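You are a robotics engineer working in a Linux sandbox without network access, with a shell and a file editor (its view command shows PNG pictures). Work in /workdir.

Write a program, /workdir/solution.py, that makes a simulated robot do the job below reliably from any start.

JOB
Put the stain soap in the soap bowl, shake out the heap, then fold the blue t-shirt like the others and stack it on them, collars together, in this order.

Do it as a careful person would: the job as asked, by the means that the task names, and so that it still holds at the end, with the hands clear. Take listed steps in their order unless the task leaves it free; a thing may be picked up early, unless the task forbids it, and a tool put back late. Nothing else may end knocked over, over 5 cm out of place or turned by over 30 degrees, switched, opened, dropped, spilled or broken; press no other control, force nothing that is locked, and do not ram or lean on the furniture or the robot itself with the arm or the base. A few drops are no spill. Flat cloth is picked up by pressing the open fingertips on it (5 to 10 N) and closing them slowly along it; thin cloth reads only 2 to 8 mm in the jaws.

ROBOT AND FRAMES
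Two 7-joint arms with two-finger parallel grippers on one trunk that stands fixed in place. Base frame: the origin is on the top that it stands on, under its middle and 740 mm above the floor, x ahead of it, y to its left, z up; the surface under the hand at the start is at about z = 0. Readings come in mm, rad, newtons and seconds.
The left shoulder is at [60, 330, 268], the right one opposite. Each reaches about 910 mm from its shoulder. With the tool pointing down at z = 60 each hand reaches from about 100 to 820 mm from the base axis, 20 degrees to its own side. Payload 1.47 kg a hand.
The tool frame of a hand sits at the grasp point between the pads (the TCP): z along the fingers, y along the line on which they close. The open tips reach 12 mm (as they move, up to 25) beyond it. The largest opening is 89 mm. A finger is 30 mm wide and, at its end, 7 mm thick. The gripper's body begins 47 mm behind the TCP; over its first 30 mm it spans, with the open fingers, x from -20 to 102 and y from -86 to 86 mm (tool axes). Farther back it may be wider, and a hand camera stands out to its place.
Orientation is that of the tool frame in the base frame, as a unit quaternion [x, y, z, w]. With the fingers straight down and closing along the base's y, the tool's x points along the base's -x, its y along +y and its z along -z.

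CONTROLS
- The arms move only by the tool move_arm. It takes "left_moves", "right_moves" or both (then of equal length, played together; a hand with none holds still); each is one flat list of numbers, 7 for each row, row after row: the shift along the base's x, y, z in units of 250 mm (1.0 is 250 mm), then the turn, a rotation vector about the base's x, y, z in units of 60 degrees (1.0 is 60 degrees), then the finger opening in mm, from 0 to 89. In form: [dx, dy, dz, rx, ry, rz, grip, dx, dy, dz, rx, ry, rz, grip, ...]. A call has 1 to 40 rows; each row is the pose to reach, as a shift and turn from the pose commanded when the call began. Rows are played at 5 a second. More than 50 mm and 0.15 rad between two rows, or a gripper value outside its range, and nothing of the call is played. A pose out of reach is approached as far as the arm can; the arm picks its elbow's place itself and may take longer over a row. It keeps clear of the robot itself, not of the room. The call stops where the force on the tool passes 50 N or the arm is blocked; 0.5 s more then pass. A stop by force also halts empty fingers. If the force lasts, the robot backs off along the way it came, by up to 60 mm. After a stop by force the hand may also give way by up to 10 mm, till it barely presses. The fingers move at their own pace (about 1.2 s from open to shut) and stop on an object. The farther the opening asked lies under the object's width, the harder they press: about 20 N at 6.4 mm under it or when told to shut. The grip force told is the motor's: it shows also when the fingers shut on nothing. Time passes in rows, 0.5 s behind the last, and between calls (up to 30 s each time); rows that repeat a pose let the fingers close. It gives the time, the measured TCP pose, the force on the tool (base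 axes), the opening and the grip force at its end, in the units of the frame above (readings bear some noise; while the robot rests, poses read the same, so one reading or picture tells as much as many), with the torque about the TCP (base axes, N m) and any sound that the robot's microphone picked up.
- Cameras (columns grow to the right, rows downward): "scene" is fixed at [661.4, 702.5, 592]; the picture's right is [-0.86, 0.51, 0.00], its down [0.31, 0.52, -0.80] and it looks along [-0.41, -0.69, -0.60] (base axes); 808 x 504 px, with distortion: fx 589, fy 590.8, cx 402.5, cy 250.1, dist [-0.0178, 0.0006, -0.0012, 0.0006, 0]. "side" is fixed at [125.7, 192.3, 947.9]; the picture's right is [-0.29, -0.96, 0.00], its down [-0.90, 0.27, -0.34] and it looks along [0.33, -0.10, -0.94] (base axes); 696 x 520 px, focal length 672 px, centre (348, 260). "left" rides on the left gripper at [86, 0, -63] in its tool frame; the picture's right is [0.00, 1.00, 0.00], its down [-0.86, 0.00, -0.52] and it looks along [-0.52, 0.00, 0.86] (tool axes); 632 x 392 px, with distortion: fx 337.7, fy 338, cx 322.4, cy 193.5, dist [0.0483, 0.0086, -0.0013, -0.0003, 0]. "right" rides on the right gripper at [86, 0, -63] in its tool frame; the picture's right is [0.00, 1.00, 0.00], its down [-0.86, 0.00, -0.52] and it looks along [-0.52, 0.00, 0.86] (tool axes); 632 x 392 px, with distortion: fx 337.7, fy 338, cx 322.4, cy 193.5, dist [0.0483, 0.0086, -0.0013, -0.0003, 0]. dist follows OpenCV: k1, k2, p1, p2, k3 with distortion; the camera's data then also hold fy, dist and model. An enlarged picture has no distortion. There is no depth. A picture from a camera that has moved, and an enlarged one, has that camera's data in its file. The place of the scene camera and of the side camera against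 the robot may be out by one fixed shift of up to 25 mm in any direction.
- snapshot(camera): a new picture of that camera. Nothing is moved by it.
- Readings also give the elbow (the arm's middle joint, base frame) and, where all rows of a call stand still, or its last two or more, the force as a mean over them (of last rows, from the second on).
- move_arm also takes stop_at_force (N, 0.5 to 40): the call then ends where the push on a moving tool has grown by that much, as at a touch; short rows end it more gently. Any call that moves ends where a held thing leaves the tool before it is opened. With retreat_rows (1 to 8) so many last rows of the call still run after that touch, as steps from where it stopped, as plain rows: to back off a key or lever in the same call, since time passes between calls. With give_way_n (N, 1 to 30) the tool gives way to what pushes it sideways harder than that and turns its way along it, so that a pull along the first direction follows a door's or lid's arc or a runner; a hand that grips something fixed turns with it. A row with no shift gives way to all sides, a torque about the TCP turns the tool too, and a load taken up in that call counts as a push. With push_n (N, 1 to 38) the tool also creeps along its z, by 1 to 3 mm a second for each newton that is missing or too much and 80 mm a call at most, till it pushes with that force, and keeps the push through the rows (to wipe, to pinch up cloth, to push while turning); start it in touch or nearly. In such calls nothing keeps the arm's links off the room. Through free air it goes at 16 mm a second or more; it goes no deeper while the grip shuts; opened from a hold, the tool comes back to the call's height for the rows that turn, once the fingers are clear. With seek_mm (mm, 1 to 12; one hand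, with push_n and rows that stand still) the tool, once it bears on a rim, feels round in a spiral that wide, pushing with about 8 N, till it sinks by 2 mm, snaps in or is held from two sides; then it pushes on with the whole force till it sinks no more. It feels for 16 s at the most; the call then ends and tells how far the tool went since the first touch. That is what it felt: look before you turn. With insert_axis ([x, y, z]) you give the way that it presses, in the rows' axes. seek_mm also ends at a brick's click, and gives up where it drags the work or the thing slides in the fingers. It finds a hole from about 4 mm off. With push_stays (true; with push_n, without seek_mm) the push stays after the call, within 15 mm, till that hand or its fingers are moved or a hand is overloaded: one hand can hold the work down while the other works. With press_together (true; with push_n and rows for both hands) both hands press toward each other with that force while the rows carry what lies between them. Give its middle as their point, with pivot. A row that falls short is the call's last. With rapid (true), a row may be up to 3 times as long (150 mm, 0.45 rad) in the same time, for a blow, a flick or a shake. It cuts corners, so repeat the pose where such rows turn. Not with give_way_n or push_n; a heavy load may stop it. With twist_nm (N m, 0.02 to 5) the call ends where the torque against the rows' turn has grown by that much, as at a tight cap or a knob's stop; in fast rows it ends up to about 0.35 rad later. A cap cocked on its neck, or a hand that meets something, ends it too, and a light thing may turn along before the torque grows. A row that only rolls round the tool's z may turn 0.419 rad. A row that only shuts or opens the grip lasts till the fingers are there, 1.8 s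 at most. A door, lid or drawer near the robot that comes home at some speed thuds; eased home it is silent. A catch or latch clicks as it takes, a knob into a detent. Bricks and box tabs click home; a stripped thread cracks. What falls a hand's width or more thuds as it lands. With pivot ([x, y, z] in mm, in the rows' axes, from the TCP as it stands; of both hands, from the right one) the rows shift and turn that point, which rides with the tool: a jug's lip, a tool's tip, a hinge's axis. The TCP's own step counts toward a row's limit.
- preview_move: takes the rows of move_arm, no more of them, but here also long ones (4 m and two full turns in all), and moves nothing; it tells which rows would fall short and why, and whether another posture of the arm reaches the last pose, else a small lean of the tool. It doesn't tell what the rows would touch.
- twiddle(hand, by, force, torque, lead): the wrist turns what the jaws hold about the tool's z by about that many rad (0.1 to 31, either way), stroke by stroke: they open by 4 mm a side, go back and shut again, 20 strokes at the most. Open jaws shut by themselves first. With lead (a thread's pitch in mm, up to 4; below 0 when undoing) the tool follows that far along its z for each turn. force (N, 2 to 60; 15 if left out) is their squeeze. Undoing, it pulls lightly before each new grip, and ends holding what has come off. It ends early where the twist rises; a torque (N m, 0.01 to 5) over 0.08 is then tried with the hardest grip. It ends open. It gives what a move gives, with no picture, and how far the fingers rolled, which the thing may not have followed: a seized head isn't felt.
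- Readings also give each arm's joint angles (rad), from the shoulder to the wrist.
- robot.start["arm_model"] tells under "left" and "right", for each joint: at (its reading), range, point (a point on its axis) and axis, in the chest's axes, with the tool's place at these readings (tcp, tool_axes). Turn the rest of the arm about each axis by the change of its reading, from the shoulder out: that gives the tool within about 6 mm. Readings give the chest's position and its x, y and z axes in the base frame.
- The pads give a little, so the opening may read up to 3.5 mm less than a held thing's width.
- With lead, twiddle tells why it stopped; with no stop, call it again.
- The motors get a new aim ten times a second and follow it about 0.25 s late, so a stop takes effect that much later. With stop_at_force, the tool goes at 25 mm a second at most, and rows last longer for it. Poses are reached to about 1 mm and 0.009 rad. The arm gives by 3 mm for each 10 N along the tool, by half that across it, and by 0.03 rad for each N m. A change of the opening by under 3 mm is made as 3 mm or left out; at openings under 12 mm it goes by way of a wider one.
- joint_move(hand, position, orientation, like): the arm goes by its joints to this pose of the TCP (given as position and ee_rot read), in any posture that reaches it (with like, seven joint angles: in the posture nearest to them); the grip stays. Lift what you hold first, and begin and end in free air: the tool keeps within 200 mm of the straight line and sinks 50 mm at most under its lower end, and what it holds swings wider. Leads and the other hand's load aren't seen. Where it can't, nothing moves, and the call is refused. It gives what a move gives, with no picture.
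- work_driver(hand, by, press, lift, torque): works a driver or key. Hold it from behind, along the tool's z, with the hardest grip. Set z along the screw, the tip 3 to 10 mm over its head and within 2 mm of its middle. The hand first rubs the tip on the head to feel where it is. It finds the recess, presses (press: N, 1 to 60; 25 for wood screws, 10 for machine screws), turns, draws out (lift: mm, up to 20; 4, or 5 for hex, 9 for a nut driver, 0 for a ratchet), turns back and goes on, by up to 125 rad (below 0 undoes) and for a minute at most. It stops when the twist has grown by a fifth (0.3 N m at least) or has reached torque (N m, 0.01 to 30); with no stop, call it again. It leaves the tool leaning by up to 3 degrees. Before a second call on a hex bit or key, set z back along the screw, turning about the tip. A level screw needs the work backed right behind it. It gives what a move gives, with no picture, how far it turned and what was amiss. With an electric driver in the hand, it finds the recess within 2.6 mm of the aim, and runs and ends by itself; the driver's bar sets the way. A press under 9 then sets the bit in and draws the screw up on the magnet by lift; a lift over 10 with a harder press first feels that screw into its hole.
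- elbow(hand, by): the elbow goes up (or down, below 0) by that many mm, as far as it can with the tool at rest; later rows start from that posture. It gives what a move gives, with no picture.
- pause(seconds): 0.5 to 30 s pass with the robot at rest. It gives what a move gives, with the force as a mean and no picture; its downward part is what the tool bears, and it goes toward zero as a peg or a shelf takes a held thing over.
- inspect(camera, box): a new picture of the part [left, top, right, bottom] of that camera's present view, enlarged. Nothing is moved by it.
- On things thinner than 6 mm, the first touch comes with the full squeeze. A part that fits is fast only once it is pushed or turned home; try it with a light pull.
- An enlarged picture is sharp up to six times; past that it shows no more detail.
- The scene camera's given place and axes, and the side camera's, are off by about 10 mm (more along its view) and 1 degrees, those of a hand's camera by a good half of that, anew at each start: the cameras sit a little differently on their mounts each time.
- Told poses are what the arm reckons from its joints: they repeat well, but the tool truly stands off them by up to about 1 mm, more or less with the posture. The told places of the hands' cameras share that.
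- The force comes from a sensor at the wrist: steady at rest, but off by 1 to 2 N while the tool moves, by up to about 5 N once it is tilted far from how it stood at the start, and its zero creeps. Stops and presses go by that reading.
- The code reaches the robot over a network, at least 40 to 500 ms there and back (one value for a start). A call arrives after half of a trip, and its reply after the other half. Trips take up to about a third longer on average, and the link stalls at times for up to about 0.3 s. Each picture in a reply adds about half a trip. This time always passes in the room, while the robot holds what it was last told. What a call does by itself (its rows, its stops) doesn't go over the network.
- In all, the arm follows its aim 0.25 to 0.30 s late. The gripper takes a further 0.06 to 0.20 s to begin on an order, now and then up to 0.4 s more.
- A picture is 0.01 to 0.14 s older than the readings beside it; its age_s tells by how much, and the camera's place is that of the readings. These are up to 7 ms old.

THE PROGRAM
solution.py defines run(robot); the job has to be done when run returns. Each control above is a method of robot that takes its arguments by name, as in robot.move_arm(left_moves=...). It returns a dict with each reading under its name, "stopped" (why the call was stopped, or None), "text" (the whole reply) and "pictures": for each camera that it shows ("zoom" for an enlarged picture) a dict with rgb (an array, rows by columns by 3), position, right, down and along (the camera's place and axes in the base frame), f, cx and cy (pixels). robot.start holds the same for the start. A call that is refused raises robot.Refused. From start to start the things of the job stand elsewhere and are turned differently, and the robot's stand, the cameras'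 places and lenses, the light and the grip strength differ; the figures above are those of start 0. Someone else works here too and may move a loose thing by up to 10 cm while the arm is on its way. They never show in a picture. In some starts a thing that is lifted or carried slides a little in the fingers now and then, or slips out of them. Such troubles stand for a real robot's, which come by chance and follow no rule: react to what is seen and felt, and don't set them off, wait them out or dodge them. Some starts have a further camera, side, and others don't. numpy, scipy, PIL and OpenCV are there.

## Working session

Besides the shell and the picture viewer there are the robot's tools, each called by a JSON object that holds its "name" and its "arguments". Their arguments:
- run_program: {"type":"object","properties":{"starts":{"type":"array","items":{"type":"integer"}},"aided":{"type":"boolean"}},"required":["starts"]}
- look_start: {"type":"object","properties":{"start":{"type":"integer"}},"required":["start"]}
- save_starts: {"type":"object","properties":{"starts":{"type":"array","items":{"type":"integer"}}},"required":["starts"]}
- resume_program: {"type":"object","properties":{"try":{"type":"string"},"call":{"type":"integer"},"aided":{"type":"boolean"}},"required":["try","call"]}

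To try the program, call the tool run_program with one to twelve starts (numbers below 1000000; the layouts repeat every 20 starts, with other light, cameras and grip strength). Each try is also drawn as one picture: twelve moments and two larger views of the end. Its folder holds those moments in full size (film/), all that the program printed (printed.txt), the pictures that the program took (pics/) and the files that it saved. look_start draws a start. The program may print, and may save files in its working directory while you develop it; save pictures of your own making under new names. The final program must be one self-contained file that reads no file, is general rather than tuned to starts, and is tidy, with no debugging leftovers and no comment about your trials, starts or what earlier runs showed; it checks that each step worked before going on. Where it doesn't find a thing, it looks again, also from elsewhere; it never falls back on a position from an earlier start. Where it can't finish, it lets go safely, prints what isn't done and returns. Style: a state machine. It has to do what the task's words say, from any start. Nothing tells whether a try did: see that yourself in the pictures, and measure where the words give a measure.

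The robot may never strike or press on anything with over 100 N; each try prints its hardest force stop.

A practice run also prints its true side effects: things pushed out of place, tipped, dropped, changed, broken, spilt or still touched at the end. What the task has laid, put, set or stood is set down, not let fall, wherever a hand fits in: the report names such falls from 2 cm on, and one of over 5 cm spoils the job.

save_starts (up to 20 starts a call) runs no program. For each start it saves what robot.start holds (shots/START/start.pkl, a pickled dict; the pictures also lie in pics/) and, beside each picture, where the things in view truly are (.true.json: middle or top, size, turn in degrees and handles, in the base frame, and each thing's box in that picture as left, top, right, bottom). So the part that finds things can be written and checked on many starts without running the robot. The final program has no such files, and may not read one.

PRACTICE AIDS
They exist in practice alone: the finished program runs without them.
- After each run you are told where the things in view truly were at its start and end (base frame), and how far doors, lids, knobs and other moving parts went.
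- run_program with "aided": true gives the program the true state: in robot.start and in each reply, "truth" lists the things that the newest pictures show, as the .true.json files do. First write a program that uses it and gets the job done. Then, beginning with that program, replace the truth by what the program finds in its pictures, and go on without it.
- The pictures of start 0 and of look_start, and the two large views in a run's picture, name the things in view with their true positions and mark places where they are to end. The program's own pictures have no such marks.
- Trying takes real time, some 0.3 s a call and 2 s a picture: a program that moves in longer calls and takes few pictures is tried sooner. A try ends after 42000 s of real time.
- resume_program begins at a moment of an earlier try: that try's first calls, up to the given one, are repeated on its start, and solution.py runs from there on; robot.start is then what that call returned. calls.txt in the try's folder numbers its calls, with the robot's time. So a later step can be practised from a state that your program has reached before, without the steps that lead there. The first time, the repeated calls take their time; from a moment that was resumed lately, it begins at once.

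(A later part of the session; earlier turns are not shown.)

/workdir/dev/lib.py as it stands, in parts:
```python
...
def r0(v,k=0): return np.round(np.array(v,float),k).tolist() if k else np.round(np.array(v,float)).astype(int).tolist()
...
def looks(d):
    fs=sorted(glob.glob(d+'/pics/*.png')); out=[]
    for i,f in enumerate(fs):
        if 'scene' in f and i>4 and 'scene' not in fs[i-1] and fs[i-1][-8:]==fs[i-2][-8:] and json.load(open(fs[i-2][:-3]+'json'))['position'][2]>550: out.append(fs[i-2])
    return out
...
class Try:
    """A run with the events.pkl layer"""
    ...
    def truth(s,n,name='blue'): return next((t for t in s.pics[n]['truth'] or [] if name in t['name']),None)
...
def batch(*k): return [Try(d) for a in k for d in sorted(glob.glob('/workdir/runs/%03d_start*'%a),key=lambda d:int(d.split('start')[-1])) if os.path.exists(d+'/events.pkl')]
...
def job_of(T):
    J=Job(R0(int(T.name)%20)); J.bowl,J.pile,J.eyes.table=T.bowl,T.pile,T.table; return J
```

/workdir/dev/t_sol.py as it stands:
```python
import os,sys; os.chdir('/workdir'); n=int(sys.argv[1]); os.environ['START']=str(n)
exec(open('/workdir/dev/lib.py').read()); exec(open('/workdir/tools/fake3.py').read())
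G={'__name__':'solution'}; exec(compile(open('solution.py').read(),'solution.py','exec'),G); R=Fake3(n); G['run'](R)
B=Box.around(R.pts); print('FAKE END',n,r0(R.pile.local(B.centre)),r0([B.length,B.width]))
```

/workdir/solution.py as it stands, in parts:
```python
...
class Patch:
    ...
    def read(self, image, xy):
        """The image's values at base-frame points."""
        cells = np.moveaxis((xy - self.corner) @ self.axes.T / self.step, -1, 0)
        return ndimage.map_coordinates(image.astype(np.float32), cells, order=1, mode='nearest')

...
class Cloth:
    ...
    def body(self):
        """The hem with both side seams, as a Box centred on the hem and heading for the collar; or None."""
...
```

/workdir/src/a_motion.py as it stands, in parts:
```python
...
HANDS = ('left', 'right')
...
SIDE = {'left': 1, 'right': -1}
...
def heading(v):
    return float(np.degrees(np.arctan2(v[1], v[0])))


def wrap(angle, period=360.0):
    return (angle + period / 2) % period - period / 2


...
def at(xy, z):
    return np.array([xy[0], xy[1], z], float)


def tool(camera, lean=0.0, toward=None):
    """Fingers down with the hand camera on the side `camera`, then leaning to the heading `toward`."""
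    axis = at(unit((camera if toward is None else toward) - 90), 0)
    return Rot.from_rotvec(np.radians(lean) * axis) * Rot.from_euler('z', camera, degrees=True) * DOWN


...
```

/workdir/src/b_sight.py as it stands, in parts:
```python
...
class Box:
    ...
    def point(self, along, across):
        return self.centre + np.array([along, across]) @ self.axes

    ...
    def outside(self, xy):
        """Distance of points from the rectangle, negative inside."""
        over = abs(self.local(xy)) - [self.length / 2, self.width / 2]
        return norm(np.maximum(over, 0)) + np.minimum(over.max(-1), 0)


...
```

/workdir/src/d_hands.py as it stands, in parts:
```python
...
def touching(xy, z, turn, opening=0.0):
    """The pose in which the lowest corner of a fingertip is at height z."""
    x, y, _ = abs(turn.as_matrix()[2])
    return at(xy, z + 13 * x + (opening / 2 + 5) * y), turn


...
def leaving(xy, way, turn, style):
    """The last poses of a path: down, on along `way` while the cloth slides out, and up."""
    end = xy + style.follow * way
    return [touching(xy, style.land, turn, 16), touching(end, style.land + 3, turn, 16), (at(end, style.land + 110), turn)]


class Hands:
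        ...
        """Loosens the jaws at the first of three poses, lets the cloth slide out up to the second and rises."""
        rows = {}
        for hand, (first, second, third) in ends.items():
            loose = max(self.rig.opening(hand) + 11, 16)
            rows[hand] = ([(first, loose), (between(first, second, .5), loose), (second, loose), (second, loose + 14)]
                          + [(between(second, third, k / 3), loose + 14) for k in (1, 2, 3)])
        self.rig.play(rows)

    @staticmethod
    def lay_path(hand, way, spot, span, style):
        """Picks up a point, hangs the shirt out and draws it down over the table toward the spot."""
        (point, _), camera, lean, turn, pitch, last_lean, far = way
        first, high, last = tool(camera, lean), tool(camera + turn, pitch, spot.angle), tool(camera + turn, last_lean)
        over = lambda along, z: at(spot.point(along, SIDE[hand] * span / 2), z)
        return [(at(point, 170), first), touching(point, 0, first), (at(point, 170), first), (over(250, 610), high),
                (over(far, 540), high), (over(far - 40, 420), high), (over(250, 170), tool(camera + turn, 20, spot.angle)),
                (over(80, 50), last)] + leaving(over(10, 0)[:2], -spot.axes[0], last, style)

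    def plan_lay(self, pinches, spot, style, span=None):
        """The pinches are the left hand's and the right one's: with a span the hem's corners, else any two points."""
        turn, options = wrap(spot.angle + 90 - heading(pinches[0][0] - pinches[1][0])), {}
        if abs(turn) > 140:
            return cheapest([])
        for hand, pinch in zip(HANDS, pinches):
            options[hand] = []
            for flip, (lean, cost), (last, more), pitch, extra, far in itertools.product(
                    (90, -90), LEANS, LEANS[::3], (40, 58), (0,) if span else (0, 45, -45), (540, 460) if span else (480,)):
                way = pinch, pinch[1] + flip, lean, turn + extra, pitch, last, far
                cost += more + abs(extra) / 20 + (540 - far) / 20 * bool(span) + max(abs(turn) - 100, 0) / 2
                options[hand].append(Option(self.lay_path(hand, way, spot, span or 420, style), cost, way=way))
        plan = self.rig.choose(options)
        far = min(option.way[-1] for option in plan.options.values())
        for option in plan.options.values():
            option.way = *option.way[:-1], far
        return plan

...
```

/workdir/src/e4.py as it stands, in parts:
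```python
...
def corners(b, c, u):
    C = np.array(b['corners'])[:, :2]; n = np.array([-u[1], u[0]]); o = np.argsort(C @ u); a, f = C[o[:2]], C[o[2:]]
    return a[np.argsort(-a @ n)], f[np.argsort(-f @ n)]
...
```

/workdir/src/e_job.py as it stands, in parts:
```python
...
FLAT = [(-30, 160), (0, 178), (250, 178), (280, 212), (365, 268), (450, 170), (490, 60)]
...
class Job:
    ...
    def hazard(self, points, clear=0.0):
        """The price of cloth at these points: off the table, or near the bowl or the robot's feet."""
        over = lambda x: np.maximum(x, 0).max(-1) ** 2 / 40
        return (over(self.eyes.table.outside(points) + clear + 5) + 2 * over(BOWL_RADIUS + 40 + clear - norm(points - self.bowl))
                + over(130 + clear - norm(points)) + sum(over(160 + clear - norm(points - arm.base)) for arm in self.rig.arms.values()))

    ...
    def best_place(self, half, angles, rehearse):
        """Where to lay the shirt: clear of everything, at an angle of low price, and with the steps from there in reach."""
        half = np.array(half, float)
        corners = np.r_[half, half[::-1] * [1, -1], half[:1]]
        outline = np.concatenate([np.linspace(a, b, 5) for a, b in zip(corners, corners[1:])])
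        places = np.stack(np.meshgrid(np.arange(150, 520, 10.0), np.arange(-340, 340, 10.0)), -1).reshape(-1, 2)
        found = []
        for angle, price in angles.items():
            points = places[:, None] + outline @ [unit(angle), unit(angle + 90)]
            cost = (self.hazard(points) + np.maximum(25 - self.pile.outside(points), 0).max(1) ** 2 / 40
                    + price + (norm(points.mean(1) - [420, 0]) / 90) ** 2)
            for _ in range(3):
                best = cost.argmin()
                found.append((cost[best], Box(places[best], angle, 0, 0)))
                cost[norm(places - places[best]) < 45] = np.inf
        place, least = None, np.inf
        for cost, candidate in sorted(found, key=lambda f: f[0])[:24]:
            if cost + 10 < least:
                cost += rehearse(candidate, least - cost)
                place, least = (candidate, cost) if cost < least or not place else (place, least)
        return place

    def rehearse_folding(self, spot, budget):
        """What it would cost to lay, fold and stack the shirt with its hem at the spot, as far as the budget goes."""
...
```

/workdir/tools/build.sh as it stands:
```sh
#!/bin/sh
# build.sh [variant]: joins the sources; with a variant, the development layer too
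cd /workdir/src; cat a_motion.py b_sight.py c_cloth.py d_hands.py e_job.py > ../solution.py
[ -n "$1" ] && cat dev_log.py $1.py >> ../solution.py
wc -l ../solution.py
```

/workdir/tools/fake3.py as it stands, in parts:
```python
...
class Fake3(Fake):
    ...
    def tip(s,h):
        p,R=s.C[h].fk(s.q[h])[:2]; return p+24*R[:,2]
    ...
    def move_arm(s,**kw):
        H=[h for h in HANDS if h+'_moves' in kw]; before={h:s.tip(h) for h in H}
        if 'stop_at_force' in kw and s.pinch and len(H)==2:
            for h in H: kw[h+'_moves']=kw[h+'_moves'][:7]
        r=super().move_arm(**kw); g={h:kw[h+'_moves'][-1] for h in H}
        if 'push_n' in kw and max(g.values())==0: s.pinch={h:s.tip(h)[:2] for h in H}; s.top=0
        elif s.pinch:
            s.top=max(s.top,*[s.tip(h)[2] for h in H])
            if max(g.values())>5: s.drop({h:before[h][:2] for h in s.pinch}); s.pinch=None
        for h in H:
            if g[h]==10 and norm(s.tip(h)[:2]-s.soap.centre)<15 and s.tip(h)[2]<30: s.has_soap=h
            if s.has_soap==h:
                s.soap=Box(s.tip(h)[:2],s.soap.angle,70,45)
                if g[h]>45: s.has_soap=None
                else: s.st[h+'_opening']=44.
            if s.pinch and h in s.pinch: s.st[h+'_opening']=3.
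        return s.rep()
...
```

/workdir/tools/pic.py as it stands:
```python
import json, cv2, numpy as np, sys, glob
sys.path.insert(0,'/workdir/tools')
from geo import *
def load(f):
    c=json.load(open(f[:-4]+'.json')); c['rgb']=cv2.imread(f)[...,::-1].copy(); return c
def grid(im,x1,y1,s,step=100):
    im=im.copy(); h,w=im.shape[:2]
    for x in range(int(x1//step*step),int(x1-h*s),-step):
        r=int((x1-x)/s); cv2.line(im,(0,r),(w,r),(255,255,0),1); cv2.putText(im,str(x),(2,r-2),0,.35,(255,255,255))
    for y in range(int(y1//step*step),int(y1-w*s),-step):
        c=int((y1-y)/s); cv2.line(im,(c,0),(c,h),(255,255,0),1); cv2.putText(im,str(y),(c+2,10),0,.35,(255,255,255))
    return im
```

```bash
cd /workdir; sed -i 's/self.lay_path(hand, way, spot, span or 420, style)/self.lay_path(hand, way, spot, span or 465, style)/' src/d_hands.py; tools/build.sh v011; cat dev/lib.py; cat > /tmp/dbg61.py <<'E'
import os,sys; os.chdir('/workdir'); n=61; os.environ['START']=str(n)
exec(open('/workdir/dev/lib.py').read()); exec(open('/workdir/tools/fake3.py').read())
G={'__name__':'solution'}; exec(compile(open('solution.py').read(),'solution.py','exec'),G); R=Fake3(n)
orig=G['Job'].shake_out
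def so(self):
    if R.stage=='flat':
        cv2.imwrite('/workdir/view/a.png',R.lastpic[...,::-1]); c=self.cloth; print(c.whole,c.area,c.body(), self.spot.centre,self.spot.angle); cv2.imwrite('/workdir/view/b.png',c.mask.astype(np.uint8)*255); raise SystemExit
    return orig(self)
G['Job'].shake_out=so
G['run'](R)
E
export OMP_NUM_THREADS=1; (python dev/t_sol.py 76 > /tmp/f76.txt 2>&1 &); python /tmp/dbg61.py | tail; sleep 20; cat /tmp/f76.txt
```

```text
1353 ../solution.py
import sys,time,json,glob,os,re,pickle; sys.path.insert(0,'/workdir/tools')
from pic import load
for _f in ('a_motion','b_sight','c_cloth','d_hands','e_job'):
    if os.path.exists(f'/workdir/src/{_f}.py'): exec(compile(open(f'/workdir/src/{_f}.py').read(),_f+'.py','exec'))
def r0(v,k=0): return np.round(np.array(v,float),k).tolist() if k else np.round(np.array(v,float)).astype(int).tolist()
def handpics(d): return [f for f in sorted(glob.glob(d+'/pics/*.png')) if 'left' in f or 'right' in f]
def mk(f,op=89): return View('left' if 'left' in f else 'right',load(f),op)
class Run:
    def __init__(s,d,sl=slice(2,10)):
        s.d=d; s.V=[mk(f) for f in handpics(d)[sl]]
        s.green={h:np.median(np.concatenate([v.table_tones() for v in s.V if v.hand==h]),0) for h in HANDS}
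        for v in s.V: v.balance(s.green[v.hand])
        c=d+'/mount.pkl'
        if not os.path.exists(c): pickle.dump(mount_errors(s.V),open(c,'wb'))
        s.err=pickle.load(open(c,'rb'))
        for v in s.V: v.mount(s.err[v.hand])
        s.table=find_table(s.V)
    def view(s,f,op=89):
        if isinstance(f,int): f=glob.glob(s.d+'/pics/%03d_*.png'%f)[0]
        v=mk(f,op); v.balance(s.green[v.hand]); v.mount(s.err[v.hand]); return v
def show(patch,img): return np.ascontiguousarray(img[::-1,::-1])
def px(patch,xy):
    c=(np.array(xy)-patch.corner)@patch.axes.T/patch.step; return np.stack([patch.shape[1]-1-c[...,1],patch.shape[0]-1-c[...,0]],-1).round().astype(np.int32)
def sheet(I,cols,out):
    H=max(i.shape[0] for i in I); W=max(i.shape[1] for i in I); I=[np.pad(i,((0,H-i.shape[0]),(0,W-i.shape[1]),(0,0))) for i in I]
    I=I+[I[0]*0]*(-len(I)%cols); cv2.imwrite(out,np.vstack([np.hstack(I[i:i+cols]) for i in range(0,len(I),cols)])[...,::-1])
def label(im,t,y=16): cv2.putText(im,t,(4,y),0,.5,(0,0,0),3); cv2.putText(im,t,(4,y),0,.5,(255,255,255),1); return im
def drawbox(im,patch,b,col=(255,255,0)): cv2.polylines(im,[px(patch,[b.point(a*b.length/2,c*b.width/2) for a,c in((1,1),(1,-1),(-1,-1),(-1,1))])],True,col,1)
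def looks(d):
    fs=sorted(glob.glob(d+'/pics/*.png')); out=[]
    for i,f in enumerate(fs):
        if 'scene' in f and i>4 and 'scene' not in fs[i-1] and fs[i-1][-8:]==fs[i-2][-8:] and json.load(open(fs[i-2][:-3]+'json'))['position'][2]>550: out.append(fs[i-2])
    return out
def pic(v,c,half,s,z=4,ang=0,outline=True):
    q=Patch((c.points.min(0)+c.points.max(0))/2,half,s,ang); im=show(q,v.onto(q,z,v.rgb))
    if outline: cv2.polylines(im,[px(q,c.outline)],True,(255,255,0),1)
    return q,im
class Try:
    """A run with the events.pkl layer"""
    def __init__(s,d):
        if not os.path.isdir(d): d=sorted(glob.glob('/workdir/runs/*_start%s'%d))[-1]
        s.d=d; s.name=d.split('start')[-1]; s.E=pickle.load(open(d+'/events.pkl','rb')); c=[e for e in s.E if e['kind']=='calib'][-1]
        s.green,s.err,s.table,s.bowl,s.pile=c['green'],c['errors'],B_(c['table']),c['bowl'],B_(c['pile'])
        s.pics={e['n']:e for e in s.E if e['kind']=='pic'}; s.looks=[e for e in s.E if e['kind']=='look']; s.takes=[e for e in s.E if e['kind']=='take']
    def rgb(s,n): return cv2.imread(s.d+'/v%03d.png'%n)[...,::-1].copy()
    def view(s,n):
        e=s.pics[n]; v=View(e['camera'],dict(e['data'],rgb=s.rgb(n)),e['opening']); v.balance(s.green[v.hand]); v.mount(s.err[v.hand]); return v
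    def tagged(s,t): return [n for n,e in s.pics.items() if e['tag']==t]
    def truth(s,n,name='blue'): return next((t for t in s.pics[n]['truth'] or [] if name in t['name']),None)
def B_(b): return b and Box(b[:2],*b[2:])
def batch(*k): return [Try(d) for a in k for d in sorted(glob.glob('/workdir/runs/%03d_start*'%a),key=lambda d:int(d.split('start')[-1])) if os.path.exists(d+'/events.pkl')]
class R0:
    class Refused(Exception): pass
    def __init__(s,i): s.start=pickle.load(open(f'/workdir/shots/{i}/start.pkl','rb'))
def job_of(T):
    J=Job(R0(int(T.name)%20)); J.bowl,J.pile,J.eyes.table=T.bowl,T.pile,T.table; return J
    self.last = self.robot.move_arm(**{h + '_moves': self.rows(h, s) for h, s in part.items()}, **how)
                ~~~~~~~~~~~~~~~~~~~^^^^^^^^^^^^^^^^^^^^^^^^^^^^^^^^^^^^^^^^^^^^^^^^^^^^^^^^^^^^^^^^^^^
  File "solution.py", line 1283, in call
    try: L = getattr(s.r, name)(**kw)
             ~~~~~~~~~~~~~~~~~~^^^^^^
  File "<string>", line 29, in move_arm
KeyError: 'right'

crash
END 99.6 real 29
variant {} ({'follow': 0}, {'follow': 0}) {'slant': 0, 'bite': 32, 'loss': 14} 110 50
STATE survey n 0 t 0.0 real 0 11:42:20
found bowl [236.06915283 541.39892578] soap [449.7, 75.3, 51.3, 71.1, 46.5] pile [509.4, -199.6, -19.9, 233.0, 207.9] table [300.0, 128.0, 90.0, 1164.0, 764.0]
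STATE put_soap n 22 t 48 real 4 11:42:24
let_go
STATE check_soap n 37 t 68.0 real 4 11:42:25
STATE size_up n 40 t 72.8 real 5 11:42:25
spot [200.0, -60.0, -10.0, 0.0, 0.0] [260.0, 230.0, -20.0, 0.0, 0.0]
STATE size_up n 40 t 72.8 real 20 11:42:40
STATE shake_out n 42 t 76.8 real 20 11:42:40
take cost 31.5 {'left': ([677, 223, 0], -25, 0, '->', [349, 445, 14], ''), 'right': ([481, 286, 7], 5, 35, '->', [190, 8, 14], '')}
   near 15 1 18.0 (np.int64(12), np.int64(17))
   !!  15 right row 9 [433.  20. 628.] 7 0.01 [ 1.17  0.55 -0.23  0.27 -0.64  2.05 -1.03]
   !!  16 right row 0 [418. -13. 623.] 12 0.03 [ 0.97  0.54  0.87  0.27 -1.53  2.23 -0.99]
   !!  17 right row 1 [491. -27. 588.] 14 0.04 [ 0.95  0.69  0.83  0.07 -1.58  2.12 -1.11]
   !!  17 right row 2 [378.  14. 618.] 5 0.01 [ 1.25  0.63  0.71  0.07 -1.63  2.27 -1.02]
   !!  17 right row 3 [491. -27. 588.] 14 0.04 [ 0.95  0.69  0.82  0.07 -1.56  2.11 -1.11]
   !!  17 right row 4 [378.  14. 618.] 5 0.01 [ 1.25  0.63  0.7   0.07 -1.62  2.27 -1.02]
   !!  17 right row 5 [491. -27. 588.] 14 0.04 [ 0.95  0.69  0.82  0.07 -1.56  2.11 -1.11]
   !!  18 right row 0 [479. -22. 611.] 5 0.01 [ 0.99  0.66  0.8   0.07 -1.57  2.12 -1.12]
   !!  18 right row 1 [533. -42. 593.] 7 0.02 [ 0.85  0.7   0.85  0.07 -1.55  2.04 -1.16]
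   !!  18 right row 2 [587. -62. 576.] 5 0.01 [ 0.73  0.75  0.9   0.07 -1.53  1.94 -1.2 ]
   !!  18 right row 4 [622. -75. 498.] 28 0.08 [ 0.67  0.87  0.97  0.05 -1.56  1.89 -1.18]
   !!  18 right row 5 [603. -68. 438.] 54 0.15 [ 0.7   0.93  0.99  0.05 -1.57  1.92 -1.12]
   !!  18 right row 6 [569. -55. 389.] 72 0.2 [ 0.74  0.97  1.03  0.05 -1.57  2.01 -1.06]
   !!  18 right row 7 [535. -43. 340.] 89 0.25 [ 0.78  1.02  1.09  0.05 -1.57  2.07 -0.99]
   !!  18 right row 8 [500. -30. 291.] 105 0.29 [ 0.81  1.08  1.14  0.05 -1.57  2.12 -0.92]
   !!  18 right row 9 [466. -18. 242.] 121 0.33 [ 0.85  1.15  1.21  0.05 -1.57  2.14 -0.84]
   !!  18 right row 10 [432.  -5. 193.] 134 0.37 [ 0.88  1.23  1.15  0.05 -1.44  2.14 -0.77]
   !!  18 right row 11 [394.   9. 163.] 142 0.39 [ 0.91  1.27  1.19  0.05 -1.4   2.16 -0.7 ]
   !!  18 right row 12 [356.  22. 134.] 150 0.41 [ 0.91  1.32  0.94  0.05 -1.03  2.15 -0.67]
   !!  18 right row 13 [318.  36. 104.] 155 0.43 [ 0.98  1.38  1.61  0.05 -1.63  2.17 -0.58]
   near 18 13 11.0 (np.int64(23), np.int64(31))
   !!  18 right row 14 [280.  50.  74.] 160 0.44 [ 1.03  1.44  1.74  0.05 -1.69  2.15 -0.52]
   near 18 14 3.0 (np.int64(23), np.int64(31))
   !!  18 right row 15 [247.  62.  56.] 163 0.45 [ 1.09  1.48  1.87  0.05 -1.81  2.13 -0.46]
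   near 18 15 -1.0 (np.int64(23), np.int64(31))
   !!  18 right row 16 [214.  74.  38.] 165 0.46 [ 1.17  1.51  2.12  0.05 -2.06  2.11 -0.39]
   near 18 16 -1.0 (np.int64(20), np.int64(20))
Trouble in shake_out: a move fell short
let_go
   near 19 0 -1.0 (np.int64(20), np.int64(20))
Traceback (most recent call last):
  File "solution.py", line 938, in run
    state = state()
  File "solution.py", line 1308, in g
    r = f(*a, **k)
  File "solution.py", line 1187, in shake_out
    self.hands.lay(cheapest(plans), self.rough_spot, HEAP)
    ~~~~~~~~~~~~~~^^^^^^^^^^^^^^^^^^^^^^^^^^^^^^^^^^^^^^^^
  File "solution.py", line 840, in lay
    rig.move(part(span, 4, 9), step=70)
    ~~~~~~~~^^^^^^^^^^^^^^^^^^^^^^^^^^^
  File "solution.py", line 276, in move
    self.play({h: steps + steps[-1:] * hold for h, steps in plan.items()}, **how)
    ~~~~~~~~~^^^^^^^^^^^^^^^^^^^^^^^^^^^^^^^^^^^^^^^^^^^^^^^^^^^^^^^^^^^^^^^^^^^^
  File "solution.py", line 258, in play
    raise Trouble(self.last['stopped'] or 'a move fell short')
solution.Trouble: a move fell short

During handling of the above exception, another exception occurred:

Traceback (most recent call last):
  File "solution.py", line 1335, in run
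    try: J.run()
         ~~~~~^^
  File "solution.py", line 941, in run
    self.let_go()
    ~~~~~~~~~~~^^
  File "solution.py", line 1308, in g
    r = f(*a, **k)
  File "solution.py", line 976, in let_go
    step()
    ~~~~^^
  File "solution.py", line 967, in open_up
    rig.set_grip([hand], min(rig.opening(hand) + 16, 89))
    ~~~~~~~~~~~~^^^^^^^^^^^^^^^^^^^^^^^^^^^^^^^^^^^^^^^^^
  File "solution.py", line 282, in set_grip
    self.play({h: [(self.pose[h], opening)] for h in hands})
    ~~~~~~~~~^^^^^^^^^^^^^^^^^^^^^^^^^^^^^^^^^^^^^^^^^^^^^^^
  File "solution.py", line 247, in play
    self.last = self.robot.move_arm(**{h + '_moves': self.rows(h, s) for h, s in part.items()}, **how)
                ~~~~~~~~~~~~~~~~~~~^^^^^^^^^^^^^^^^^^^^^^^^^^^^^^^^^^^^^^^^^^^^^^^^^^^^^^^^^^^^^^^^^^^
  File "solution.py", line 1283, in call
    try: L = getattr(s.r, name)(**kw)
             ~~~~~~~~~~~~~~~~~~^^^^^^
  File "<string>", line 29, in move_arm
KeyError: 'right'

crash
END 102.6 real 22
FAKE END 76 [-106, 472] [204, 189]
```

```bash
cd /workdir; python - <<'E'
import re
s=open('src/d_hands.py').read()
old=s[s.index("    @staticmethod\n    def lay_path"):s.index("    def plan_lay(")]
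new='''    def lay_path(self, hand, way, spot, span, style):
        """Picks up a point, hangs the shirt out and draws it down over the table toward the spot."""
        (point, _), camera, lean, turn, pitch, last_lean, far = way
        over = lambda along, z: at(spot.point(along, SIDE[hand] * span / 2), z)
        bearing = heading(over(350, 0)[:2] - self.rig.arms[hand].base)
        toward = bearing - np.clip(wrap(bearing - spot.angle), -20, 20)
        first, high, last = tool(camera, lean), tool(camera + turn, pitch, toward), tool(camera + turn, last_lean)
        return [(at(point, 170), first), touching(point, 0, first), (at(point, 170), first), (over(250, 610), high),
                (over(far, 540), high), (over(far - 40, 420), high), (over(250, 170), tool(camera + turn, 20, toward)),
                (over(80, 50), last)] + leaving(over(10, 0)[:2], -spot.axes[0], last, style)

'''
s=s.replace(old,new); open('src/d_hands.py','w').write(s)
s=open('tools/fake3.py').read()
s=s.replace("before={h:s.tip(h) for h in H}","before={h:s.tip(h) for h in HANDS}"); open('tools/fake3.py','w').write(s)
E
tools/build.sh v011; export OMP_NUM_THREADS=1; python dev/t_sol.py 76 > /tmp/f76.txt 2>&1 & python /tmp/dbg61.py | tail -40; wait; cat /tmp/f76.txt
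```

```text
1354 ../solution.py
variant {'slant': 90} ({'trail': 40}, {'trail': 40}) {'slant': 90, 'loss': 5} 150 65
STATE survey n 0 t 0.0 real 0 11:43:33
found bowl [180.09675598 511.5647583 ] soap [471.7, 70.6, 21.8, 70.6, 46.0] pile [523.2, -167.1, -1.9, 231.7, 208.4] table [300.0, 128.0, 90.0, 1164.0, 764.0]
STATE put_soap n 22 t 48 real 4 11:43:37
let_go
STATE check_soap n 37 t 69.2 real 4 11:43:37
STATE size_up n 40 t 74.0 real 4 11:43:38
spot [240.0, 30.0, -40.0, 0.0, 0.0] [300.0, -110.0, 0.0, 0.0, 0.0]
STATE size_up n 40 t 74.0 real 27 11:44:00
STATE shake_out n 42 t 78.0 real 27 11:44:01
take cost 16.2 {'left': ([637, 244, 0], -15, 0, '->', [310, 122, 14], ''), 'right': ([431, 282, 7], 10, 35, '->', [310, -342, 14], '')}
   fake: up
STATE size_up n 53 t 106.2 real 29 11:44:02
STATE lay_flat n 60 t 123.0 real 29 11:44:02
take cost 14.0 {'left': ([620, 67, 0], 14, 0, '->', [349, 144, 12], ''), 'right': ([700, -268, 0], 14, 0, '->', [147, -97, 12], '')}
   fake: flat
STATE size_up n 70 t 149.6 real 29 11:44:03
STATE shake_out n 75 t 162.4 real 30 11:44:03
True 216540.0 None [240.  30.] -40
variant {} ({'follow': 0}, {'follow': 0}) {'slant': 0, 'bite': 32, 'loss': 14} 110 50
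STATE survey n 0 t 0.0 real 0 11:43:33
found bowl [236.06915283 541.39892578] soap [449.7, 75.3, 51.3, 71.1, 46.5] pile [509.4, -199.6, -19.9, 233.0, 207.9] table [300.0, 128.0, 90.0, 1164.0, 764.0]
STATE put_soap n 22 t 48 real 3 11:43:37
let_go
STATE check_soap n 37 t 68.0 real 4 11:43:37
STATE size_up n 40 t 72.8 real 4 11:43:38
spot [200.0, -60.0, -10.0, 0.0, 0.0] [260.0, 230.0, -20.0, 0.0, 0.0]
STATE size_up n 40 t 72.8 real 20 11:43:53
STATE shake_out n 42 t 76.8 real 20 11:43:53
take cost 31.5 {'left': ([677, 223, 0], -25, 0, '->', [349, 445, 14], ''), 'right': ([481, 286, 7], 5, 35, '->', [190, 8, 14], '')}
   near 15 1 18.0 (np.int64(12), np.int64(17))
   fake: up
STATE size_up n 53 t 104.6 real 22 11:43:55
STATE lay_flat n 60 t 121.4 real 23 11:43:56
take cost 15.8 {'left': ([637, 244, 0], -111, 0, '->', [237, 93, 12], ''), 'right': ([523, -49, 0], 69, 0, '->', [183, -216, 15], '')}
   fake: flat
STATE size_up n 70 t 148.2 real 23 11:43:56
STATE shake_out n 75 t 161.0 real 23 11:43:57
take cost 4.2 {'left': ([228, 121, 0], -60, 0, '->', [349, 445, 14], ''), 'right': ([510, -404, 0], 85, 0, '->', [190, 8, 14], '')}
   fake: up
STATE size_up n 86 t 188.8 real 24 11:43:57
STATE lay_flat n 93 t 205.6 real 25 11:43:58
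take cost 15.9 {'left': ([623, 278, 0], -102, 0, '->', [237, 93, 12], ''), 'right': ([556, -29, 0], 78, 0, '->', [183, -216, 15], '')}
   fake: flat
STATE size_up n 103 t 232.4 real 25 11:43:58
STATE shake_out n 108 t 245.2 real 25 11:43:59
take cost 16.8 {'left': ([217, 121, 0], -55, 0, '->', [349, 445, 14], ''), 'right': ([166, -236, 3], 35, 15, '->', [190, 8, 14], '')}
   fake: up
STATE size_up n 119 t 273.0 real 26 11:43:59
STATE lay_flat n 126 t 289.8 real 26 11:44:00
take cost 15.8 {'left': ([646, 266, 0], -112, 0, '->', [237, 93, 12], ''), 'right': ([529, -26, 0], 68, 0, '->', [183, -216, 15], '')}
   fake: flat
STATE size_up n 136 t 316.6 real 27 11:44:00
STATE shake_out n 141 t 329.4 real 27 11:44:00
take cost 10.9 {'left': ([235, 119, 0], -60, 0, '->', [349, 445, 14], ''), 'right': ([181, -241, 4], -110, 20, '->', [190, 8, 14], '')}
   fake: up
STATE size_up n 152 t 357.2 real 28 11:44:01
STATE lay_flat n 159 t 374.0 real 28 11:44:02
take cost 15.9 {'left': ([631, 268, 0], -106, 0, '->', [237, 93, 12], ''), 'right': ([542, -34, 0], 74, 0, '->', [183, -216, 15], '')}
   fake: flat
STATE size_up n 169 t 400.8 real 29 11:44:02
STATE shake_out n 174 t 413.6 real 29 11:44:02
take cost 4.2 {'left': ([236, 118, 0], -60, 0, '->', [349, 445, 14], ''), 'right': ([496, -415, 0], 80, 0, '->', [190, 8, 14], '')}
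   fake: up
STATE size_up n 185 t 441.4 real 30 11:44:03
STATE lay_flat n 192 t 458.2 real 30 11:44:04
take cost 15.8 {'left': ([657, 260, 0], -116, 0, '->', [237, 93, 12], ''), 'right': ([519, -22, 0], 64, 0, '->', [183, -216, 15], '')}
   fake: flat
STATE size_up n 202 t 485.0 real 31 11:44:04
STATE shake_out n 207 t 497.8 real 31 11:44:04
take cost 10.5 {'left': ([233, 120, 0], -60, 0, '->', [349, 445, 14], ''), 'right': ([184, -242, 4], -110, 20, '->', [190, 8, 14], '')}
   fake: up
STATE size_up n 218 t 525.6 real 32 11:44:05
let_go
Not done: the blue shirt is not neatly on the pile
END 546.4 real 32
FAKE END 76 [-203, 343] [480, 360]
```

View /workdir/view/a.png

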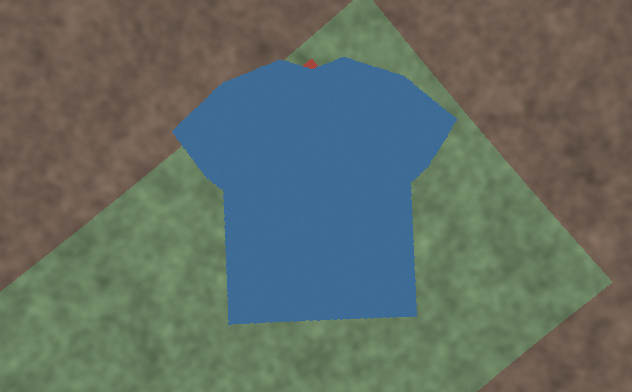

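```bash
cd /workdir; python - <<'E'
s=open('src/e_job.py').read()
s=s.replace("""        outline = np.concatenate([np.linspace(a, b, 5) for a, b in zip(corners, corners[1:])])
""","""        outline = np.concatenate([np.linspace(a, b, 5) for a, b in zip(corners, corners[1:])] + [np.linspace((0, 0), (half[-1, 0], 0), 6)])
""")
open('src/e_job.py','w').write(s)
E
cat dev/t_plan.py; tools/build.sh v011
```

```text
exec(open('/workdir/dev/lib.py').read())
for T in sorted(batch(9,10),key=lambda T:int(T.name)%20):
    if str(int(T.name)%20) not in sys.argv[1:]: continue
    n=T.looks[-1]['n']; b=T.truth(n); F=Box(b['centre'][:2],heading(np.array(b['neck'][:2])-b['centre'][:2]),0,0)
    J=job_of(T); J.cloth=Cloth(T.view(n),T.table); t=time.time(); J.choose_spots(); t=time.time()-t; C=[]
    def spy(name,o=J.hands):
        f=getattr(o,name)
        def g(*a): p=f(*a); C.append('%s%d'%(name[5],min(p.cost,999))); return p
        setattr(o,name,g)
    for k in('plan_lay','plan_fold','plan_tow'): spy(k)
    J.rehearse_folding(J.spot,1e9); C.append('|'); J.rehearse_shaking(J.rough_spot,0)
    print(int(T.name)%20,'%.0fs'%t,r0([*J.spot.centre,J.spot.angle]),r0([*J.rough_spot.centre,J.rough_spot.angle]),'pile',r0(J.pile.angle),' '.join(C),end=' | '); C.clear()
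    J.hands.lay=lambda p,*a: print(r0(p.cost),{h[0]:r0(F.local(o.way[0][0])) for h,o in p.options.items()},flush=True)
    try: J.shake_out()
    except Trouble as e: print(C,e)
1354 ../solution.py
```

```bash
cd /workdir; export OMP_NUM_THREADS=1; python dev/t_plan.py 0 1 2 3 4 5 6 7 8 9 > /tmp/p1.txt 2>&1 & python dev/t_plan.py 10 11 12 13 14 15 16 17 18 19 > /tmp/p2.txt 2>&1; wait; cat /tmp/p1.txt /tmp/p2.txt
```

```text
0 8s [200, 40, 10] [270, 210, -30] pile -11 f5 f6 f1 l7 t13 | l2 l7 | 5 {'l': [62, -80], 'r': [-117, 12]}
1 17s [220, 60, 20] [270, 260, -20] pile -3 f9 f12 f3 l14 t19 | l3 l14 | 11 {'l': [64, -81], 'r': [-72, 56]}
2 27s [400, -220, 90] [310, -40, 10] pile 87 f10 f6 f0 l9 t15 | l7 l9 | 9 {'l': [-118, 7], 'r': [63, -81]}
3 19s [380, -180, 90] [270, -170, 30] pile 6 f6 f8 f0 l7 t6 | l3 l5 | 2 {'l': [64, -83], 'r': [-119, 6]}
4 12s [190, 30, 10] [280, 70, -10] pile -18 f3 f5 f0 l8 t13 | l6 l8 | 9 {'l': [63, -81], 'r': [-118, 11]}
5 20s [200, -70, 0] [270, -190, 30] pile 23 f7 f0 f3 l24 t3 | l3 l25 | 1 {'l': [65, -82], 'r': [-118, 9]}
6 16s [180, -10, 0] [290, 80, -10] pile -11 f3 f0 f0 l13 t8 | l6 l13 | 9 {'l': [61, -81], 'r': [-118, 10]}
7 17s [150, -20, 0] [260, -60, 0] pile 20 f3 f3 f5 l11 t3 | l8 l11 | 6 {'l': [64, -83], 'r': [-118, 8]}
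8 15s [190, -30, -10] [270, -100, 20] pile -13 f3 f0 f5 l8 t7 | l6 l8 | 4 {'l': [62, -84], 'r': [-119, 6]}
9 18s [200, -70, 0] [290, 70, -10] pile -18 f7 f0 f3 l24 t16 | l5 l24 | 6 {'l': [63, -82], 'r': [-118, 7]}
10 17s [200, 0, 10] [280, 80, -10] pile 7 f3 f0 f0 l11 t2 | l6 l11 | 6 {'l': [64, -81], 'r': [-118, 8]}
11 20s [160, -10, 0] [270, -120, 20] pile 11 f3 f1 f3 l8 t4 | l6 l8 | 4 {'l': [65, -82], 'r': [-118, 9]}
12 26s [420, -210, 90] [310, -40, 10] pile 98 f11 f5 f0 l10 t19 | l7 l9 | 10 {'l': [-118, 10], 'r': [64, -81]}
13 19s [190, -60, 10] [290, 70, -10] pile -6 f3 f0 f0 l18 t4 | l5 l18 | 6 {'l': [62, -82], 'r': [-119, 8]}
14 14s [150, -40, 0] [230, -110, 10] pile -11 f8 f2 f13 l19 t6 | l7 l19 | 6 {'l': [63, -80], 'r': [-118, 11]}
15 24s [250, -170, 50] [260, 80, -10] pile 14 f7 f4 f12 l13 t2 | l6 l9 | 6 {'l': [62, -80], 'r': [-120, 11]}
16 16s [190, -40, -10] [270, 230, -20] pile -20 f5 f0 f8 l8 t9 | l2 l8 | 17 {'l': [64, -81], 'r': [-74, 54]}
17 22s [170, 30, 0] [290, 70, -10] pile -15 f3 f3 f0 l15 t13 | l5 l15 | 6 {'l': [63, -81], 'r': [-119, 9]}
18 8s [150, 20, 20] [260, 140, 0] pile 28 f5 f20 f0 l14 t2 | l7 l13 | 11 {'l': [64, -82], 'r': [-118, 10]}
19 21s [190, 40, 0] [290, -40, 0] pile -14 f3 f0 f0 l15 t5 | l8 l15 | 9 {'l': [63, -81], 'r': [-120, 8]}
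```

```bash
cd /workdir; export OMP_NUM_THREADS=1; cat dev/t_spot.py | head -20; python - <<'E'
exec(open('/workdir/dev/lib.py').read())
for T in sorted(batch(9,10),key=lambda T:int(T.name)%20):
    n=T.looks[-1]['n']; b=T.truth(n)
    print(int(T.name)%20,T.name,'pile',r0([*T.pile.centre,T.pile.angle]),'bowl',r0(T.bowl),'table',r0([*T.table.centre,T.table.angle,T.table.length,T.table.width]),'heap',r0(b['centre']))
E
```

```text
exec(open('/workdir/dev/lib.py').read())
def layout(i):
    T={}
    for f in glob.glob(f'/workdir/shots/{i}/pics/*.true.json'):
        for t in json.load(open(f))['things']: T[t['name']]=t
    X={2:((120,-150),(900,200),90),12:((120,-150),(840,200),80),17:(None,(490,-400),0)}.get(i)
    bowl=np.array(T['soap bowl']['centre'][:2] if 'soap bowl' in T else X[0],float)
    r=T.get('folded red t-shirt'); pile=Box(r['centre'][:2],r['yaw']-90,230,205) if r else Box(X[1],X[2],230,205)
    ty={0:30,1:130,16:130,18:75,4:-25,6:-75,10:-75,19:-75,17:-75,7:-124,14:-124}.get(i,-172); tx=250 if i in(7,14,18) else 300
    table=Box((tx,ty),90,1175,778) if i not in(2,12) else Box((520,15),0,1175,778)
    return T,bowl,pile,table
class R0:
    class Refused(Exception): pass
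    def __init__(s,i): s.start=pickle.load(open(f'/workdir/shots/{i}/start.pkl','rb'))
def job(i):
    J=Job(R0(i)); T,J.bowl,J.pile,J.eyes.table=layout(i); return J,T
if __name__=='__main__':
  for i in [int(a) for a in sys.argv[1:]] or range(20):
    J,T=job(i); t=time.time(); s=J.choose_spot(); t=time.time()-t; C=[]; ch=J.rig.assign
    def spy(*a): p=ch(*a); C.append('%d%s'%(min(p.cost,999),''.join(h[0] for h in p.hands))); return p
0 40 pile [482, -266, -11] bowl [261, 418] table [304, 16, 90, 1148, 772] heap [502, 127, 35]
1 41 pile [520, -167, -3] bowl [182, 511] table [300, 108, 90, 1140, 780] heap [523, 277, 35]
2 42 pile [801, 226, 87] bowl [119, -148] table [472, 0, 180, 1172, 780] heap [422, 212, 35]
3 43 pile [521, -513, 6] bowl [240, 175] table [300, -168, 90, 1180, 780] heap [516, -133, 35]
4 44 pile [477, -320, -18] bowl [210, 318] table [300, -76, 90, 1172, 780] heap [582, 86, 35]
5 45 pile [492, -532, 23] bowl [250, 212] table [300, -176, 90, 1180, 780] heap [508, -43, 35]
6 46 pile [478, -395, -11] bowl [228, 274] table [300, -76, 90, 1172, 780] heap [574, 91, 35]
7 47 pile [431, -472, 20] bowl [219, 322] table [252, -124, 90, 1172, 780] heap [453, -10, 35]
8 48 pile [481, -516, -13] bowl [261, 237] table [304, -172, 90, 1172, 772] heap [543, -20, 35]
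9 49 pile [479, -443, -18] bowl [211, 205] table [300, -172, 90, 1172, 780] heap [544, -21, 35]
10 50 pile [485, -384, 7] bowl [217, 288] table [300, -76, 90, 1172, 780] heap [549, 61, 35]
11 51 pile [513, -505, 11] bowl [263, 271] table [300, -172, 90, 1172, 780] heap [486, -85, 35]
12 52 pile [835, 186, 98] bowl [127, -155] table [476, 0, 0, 1180, 780] heap [410, 200, 35]
13 53 pile [476, -526, -6] bowl [202, 227] table [300, -172, 90, 1172, 780] heap [492, -61, 35]
14 54 pile [436, -477, -11] bowl [194, 224] table [248, -124, 90, 1172, 772] heap [443, 1, 35]
15 55 pile [508, -482, 14] bowl [161, 182] table [304, -176, 90, 1180, 772] heap [523, -45, 35]
16 56 pile [508, -198, -20] bowl [238, 541] table [300, 112, 90, 1148, 780] heap [570, 269, 35]
17 57 pile [510, -367, -15] bowl [225, 367] table [304, -76, 90, 1172, 772] heap [485, 18, 35]
18 58 pile [446, -241, 28] bowl [209, 484] table [248, 72, 90, 1164, 772] heap [464, 207, 35]
19 279 pile [509, -407, -14] bowl [224, 365] table [304, -76, 90, 1172, 772] heap [496, 17, 35]
```

```bash
cd /workdir; export OMP_NUM_THREADS=1; cat > /tmp/d16.py <<'E'
exec(open('/workdir/dev/lib.py').read())
T=Try(sys.argv[1]); J=job_of(T); print(vars(T.pile)); C=[]
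def spy(name,o=J.hands):
    f=getattr(o,name)
    def g(*a): p=f(*a); C.append('%s%d'%(name[5],min(p.cost,999))); return p
    setattr(o,name,g)
for k in('plan_lay','plan_fold','plan_tow'): spy(k)
def reh(s,b):
    C.clear(); c=J.rehearse_folding(s,1e9)
    half=np.array(FLAT,float); corners = np.r_[half, half[::-1] * [1, -1], half[:1]]
    o=np.concatenate([np.linspace(a, b, 5) for a, b in zip(corners, corners[1:])]); p=s.centre+o@s.axes
    print(r0([*s.centre,s.angle]),'haz',r0(J.hazard(p)),'pile',r0(J.pile.outside(p).min()),'table',r0(T.table.outside(p).max()),C,r0(c)); return c
s=J.best_place(FLAT, {a: (wrap(a - J.pile.angle) / 21) ** 2 for a in range(-40,101,10)}, reh); print(s.centre,s.angle)
E
python /tmp/d16.py 56 > /tmp/a.txt & python /tmp/d16.py 43; wait; cat /tmp/a.txt
```

```text
{'centre': array([ 521.2, -512.9]), 'angle': 5.9, 'length': 226.4, 'width': 203.2, 'axes': array([[ 0.99470282,  0.10279254],
       [-0.10279254,  0.99470282]])}
[210, -140, 20] haz 1 pile 135 table 1 ['f7', 'f0', 'f25', 'l157', 't3'] 196
[210, -200, 30] haz 0 pile 110 table -5 ['f11', 'f5', 'f51', 'l21', 't4'] 95
[210, -190, 20] haz 1 pile 86 table 1 ['f7', 'f0', 'f58', 'l29', 't4'] 101
[200, -110, 10] haz 5 pile 91 table 3 ['f7', 'f0', 'f0', 'l465', 't4'] 479
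[240, -250, 40] haz 3 pile 57 table 4 ['f13', 'f7', 'f115', 'l32', 't3'] 172
[220, -250, 30] haz 5 pile 62 table 5 ['f14', 'f4', 'f227', 'l33', 't5'] 286
[210, -240, 20] haz 6 pile 39 table 1 ['f9', 'f1', 'f297', 'l25', 't6'] 341
[230, -150, 30] haz 10 pile 143 table 15 ['f7', 'f1', 'f62', 'l15', 't2'] 90
[210, -160, 10] haz 11 pile 40 table 13 ['f7', 'f0', 'f13', 'l683', 't5'] 711
[250, -200, 40] haz 13 pile 93 table 14 ['f7', 'f3', 'f98', 'l11', 't2'] 123
[210, -100, 0] haz 17 pile 37 table 10 ['f7', 'f2', 'f3', 'l292', 't5'] 311
[230, 280, -30] haz 21 pile 286 table 15 ['f16', 'f410', 'f8', 'l39', 't50'] 525
[250, 280, -40] haz 21 pile 267 table 14 ['f14', 'f276', 'f6', 'l64', 't53'] 415
[250, -300, 40] haz 23 pile 26 table 14 ['f20', 'f6', 'f361', 'l101', 't5'] 495
[490, -340, 100] haz 8 pile 38 table 1 ['f11', 'f2', 'f0', 'l452', 't34'] 501
[380, -180, 90] haz 13 pile 198 table -42 ['f6', 'f8', 'f0', 'l7', 't6'] 29
[430, -160, 100] haz 10 pile 224 table -59 ['f8', 'f4', 'f0', 'l24', 't10'] 49
[320, -200, 80] haz 22 pile 158 table -43 ['f7', 'f10', 'f0', 'l35', 't4'] 59
[250, 10, -40] haz 14 pile 1 table 14 ['f21', 'f2', 'f4', 'l24', 't8'] 62
[220, -210, 10] haz 23 pile 2 table 23 ['f7', 'f0', 'f177', 'l155', 't6'] 347
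[180, 80, -10] haz 39 pile 165 table -17 ['f7', 'f2', 'f0', 'l252', 't3'] 267
[190, 80, 0] haz 39 pile 218 table -10 ['f8', 'f3', 'f0', 'l182', 't2'] 197
[340, -210, 90] haz 26 pile 172 table -82 ['f9', 'f7', 'f0', 'l22', 't5'] 45
[210, 260, -20] haz 29 pile 299 table 5 ['f12', 'f510', 'f5', 'l31', 't47'] 608
[ 380. -180.] 90
{'centre': array([ 507.9, -198. ]), 'angle': -20.5, 'length': 228.1, 'width': 204.9, 'axes': array([[ 0.93667219, -0.35020738],
       [ 0.35020738,  0.93667219]])}
[200, 20, 30] haz 0 pile 25 table -15 ['f6', 'f30', 'f1', 'l12', 't60'] 112
[200, 0, 40] haz 0 pile 27 table -36 ['f17', 'f22', 'f1', 'l30', 't57'] 130
[180, 30, 20] haz 5 pile 15 table -29 ['f7', 'f27', 'f1', 'l10', 't46'] 94
[230, 40, 40] haz 1 pile 44 table -6 ['f15', 'f42', 'f0', 'l606', 't19'] 684
[220, 60, 20] haz 14 pile 25 table 11 ['f9', 'f12', 'f3', 'l14', 't45'] 85
[240, -10, 50] haz 2 pile 14 table -10 ['f32', 'f8', 'f0', 'l608', 't25'] 676
[170, -20, 30] haz 10 pile 8 table -45 ['f7', 'f17', 'f1', 'l39', 't42'] 109
[230, 60, 30] haz 18 pile 32 table 15 ['f12', 'f32', 'f0', 'l23', 't25'] 95
[210, 260, -10] haz 24 pile 25 table 13 ['f10', 'f478', 'f3', 'l27', 't9'] 529
[250, -10, 40] haz 9 pile 4 table 14 ['f21', 'f4', 'f2', 'l24', 't38'] 91
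[210, 80, 10] haz 24 pile 8 table 13 ['f10', 'f9', 'f3', 'l35', 't53'] 113
[260, -10, 60] haz 9 pile 8 table -15 ['f132', 'f12', 'f0', 'l270', 't11'] 427
[220, 210, 0] haz 30 pile 56 table 20 ['f11', 'f127', 'f0', 'l679', 't11'] 829
[190, -40, -10] haz 2 pile -10 table -7 ['f5', 'f0', 'f8', 'l8', 't9'] 31
[210, 10, -20] haz 1 pile -14 table 1 ['f5', 'f2', 'f2', 'l14', 't12'] 38
[220, 260, 0] haz 38 pile 103 table 20 ['f11', 'f481', 'f0', 'l106', 't5'] 605
[220, 160, 0] haz 38 pile 9 table 20 ['f8', 'f14', 'f0', 'l871', 't25'] 921
[270, 30, 50] haz 31 pile 21 table 20 ['f255', 'f9', 'f0', 'l439', 't6'] 712
[210, -150, 10] haz 11 pile -17 table 13 ['f7', 'f1', 'f9', 'l751', 't9'] 779
[190. -40.] -10
```

```bash
cd /workdir; export OMP_NUM_THREADS=1; python - <<'E'
s=open('src/e_job.py').read()
s=s.replace("""zip(corners, corners[1:])] + [np.linspace((0, 0), (half[-1, 0], 0), 6)])
""","""zip(corners, corners[1:])])
        outline = np.r_[outline, outline[::2] * [1, .6], outline[::2] * [1, .2]]
""")
open('src/e_job.py','w').write(s)
E
python dev/t_plan.py 0 1 2 3 4 5 6 7 8 9 > /tmp/p1.txt 2>&1 & python dev/t_plan.py 10 11 12 13 14 15 16 17 18 19 > /tmp/p2.txt 2>&1; wait; cat /tmp/p1.txt /tmp/p2.txt
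```

```text
0 9s [200, 40, 10] [270, 210, -30] pile -11 f5 f6 f1 l7 t13 | l2 l7 | 5 {'l': [62, -80], 'r': [-117, 12]}
1 15s [220, 60, 20] [270, 260, -20] pile -3 f9 f12 f3 l14 t19 | l3 l14 | 11 {'l': [64, -81], 'r': [-72, 56]}
2 25s [400, -220, 90] [300, -30, 0] pile 87 f10 f6 f0 l9 t15 | l8 l9 | 10 {'l': [-118, 7], 'r': [63, -81]}
3 21s [210, -200, 30] [270, -170, 30] pile 6 f11 f5 f51 l21 t4 | l3 l20 | 2 {'l': [64, -83], 'r': [-119, 6]}
4 13s [190, 30, 10] [280, 70, -10] pile -18 f3 f5 f0 l8 t13 | l6 l8 | 9 {'l': [63, -81], 'r': [-118, 11]}
5 20s [200, -70, 0] [270, -190, 30] pile 23 f7 f0 f3 l24 t3 | l3 l25 | 1 {'l': [65, -82], 'r': [-118, 9]}
6 16s [180, -10, 0] [290, 80, -10] pile -11 f3 f0 f0 l13 t8 | l6 l13 | 9 {'l': [61, -81], 'r': [-118, 10]}
7 16s [150, -10, 0] [260, -60, 0] pile 20 f3 f3 f3 l8 t3 | l8 l8 | 6 {'l': [64, -83], 'r': [-118, 8]}
8 16s [190, -30, -10] [270, -100, 10] pile -13 f3 f0 f5 l8 t7 | l6 l8 | 6 {'l': [62, -84], 'r': [-119, 6]}
9 18s [200, -70, 0] [290, 70, -10] pile -18 f7 f0 f3 l24 t16 | l5 l24 | 6 {'l': [63, -82], 'r': [-118, 7]}
10 17s [200, 0, 10] [280, 80, -10] pile 7 f3 f0 f0 l11 t2 | l6 l11 | 6 {'l': [64, -81], 'r': [-118, 8]}
11 20s [160, -10, 0] [270, -70, 10] pile 11 f3 f1 f3 l8 t4 | l6 l8 | 6 {'l': [65, -82], 'r': [-118, 9]}
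12 24s [420, -210, 90] [280, 80, -10] pile 98 f11 f5 f0 l10 t19 | l6 l11 | 8 {'l': [-118, 10], 'r': [64, -81]}
13 19s [190, -60, 10] [280, 80, -10] pile -6 f3 f0 f0 l18 t4 | l6 l18 | 6 {'l': [62, -82], 'r': [-119, 8]}
14 15s [160, -50, 0] [230, -110, 10] pile -11 f8 f0 f9 l22 t6 | l7 l22 | 6 {'l': [63, -80], 'r': [-118, 11]}
15 23s [250, -170, 50] [270, 100, -20] pile 14 f7 f4 f12 l13 t2 | l6 l9 | 4 {'l': [62, -80], 'r': [-120, 11]}
16 20s [220, 60, 20] [270, 230, -20] pile -20 f9 f12 f3 l14 t45 | l2 l14 | 17 {'l': [64, -81], 'r': [-74, 54]}
17 22s [170, 30, 0] [280, 80, -10] pile -15 f3 f3 f0 l15 t13 | l6 l15 | 6 {'l': [63, -81], 'r': [-119, 9]}
18 7s [160, 20, 20] [260, 140, 0] pile 28 f6 f19 f0 l12 t1 | l7 l11 | 11 {'l': [64, -82], 'r': [-118, 10]}
19 21s [190, 40, 0] [270, 100, -20] pile -14 f3 f0 f0 l15 t5 | l6 l15 | 4 {'l': [63, -81], 'r': [-120, 8]}
```

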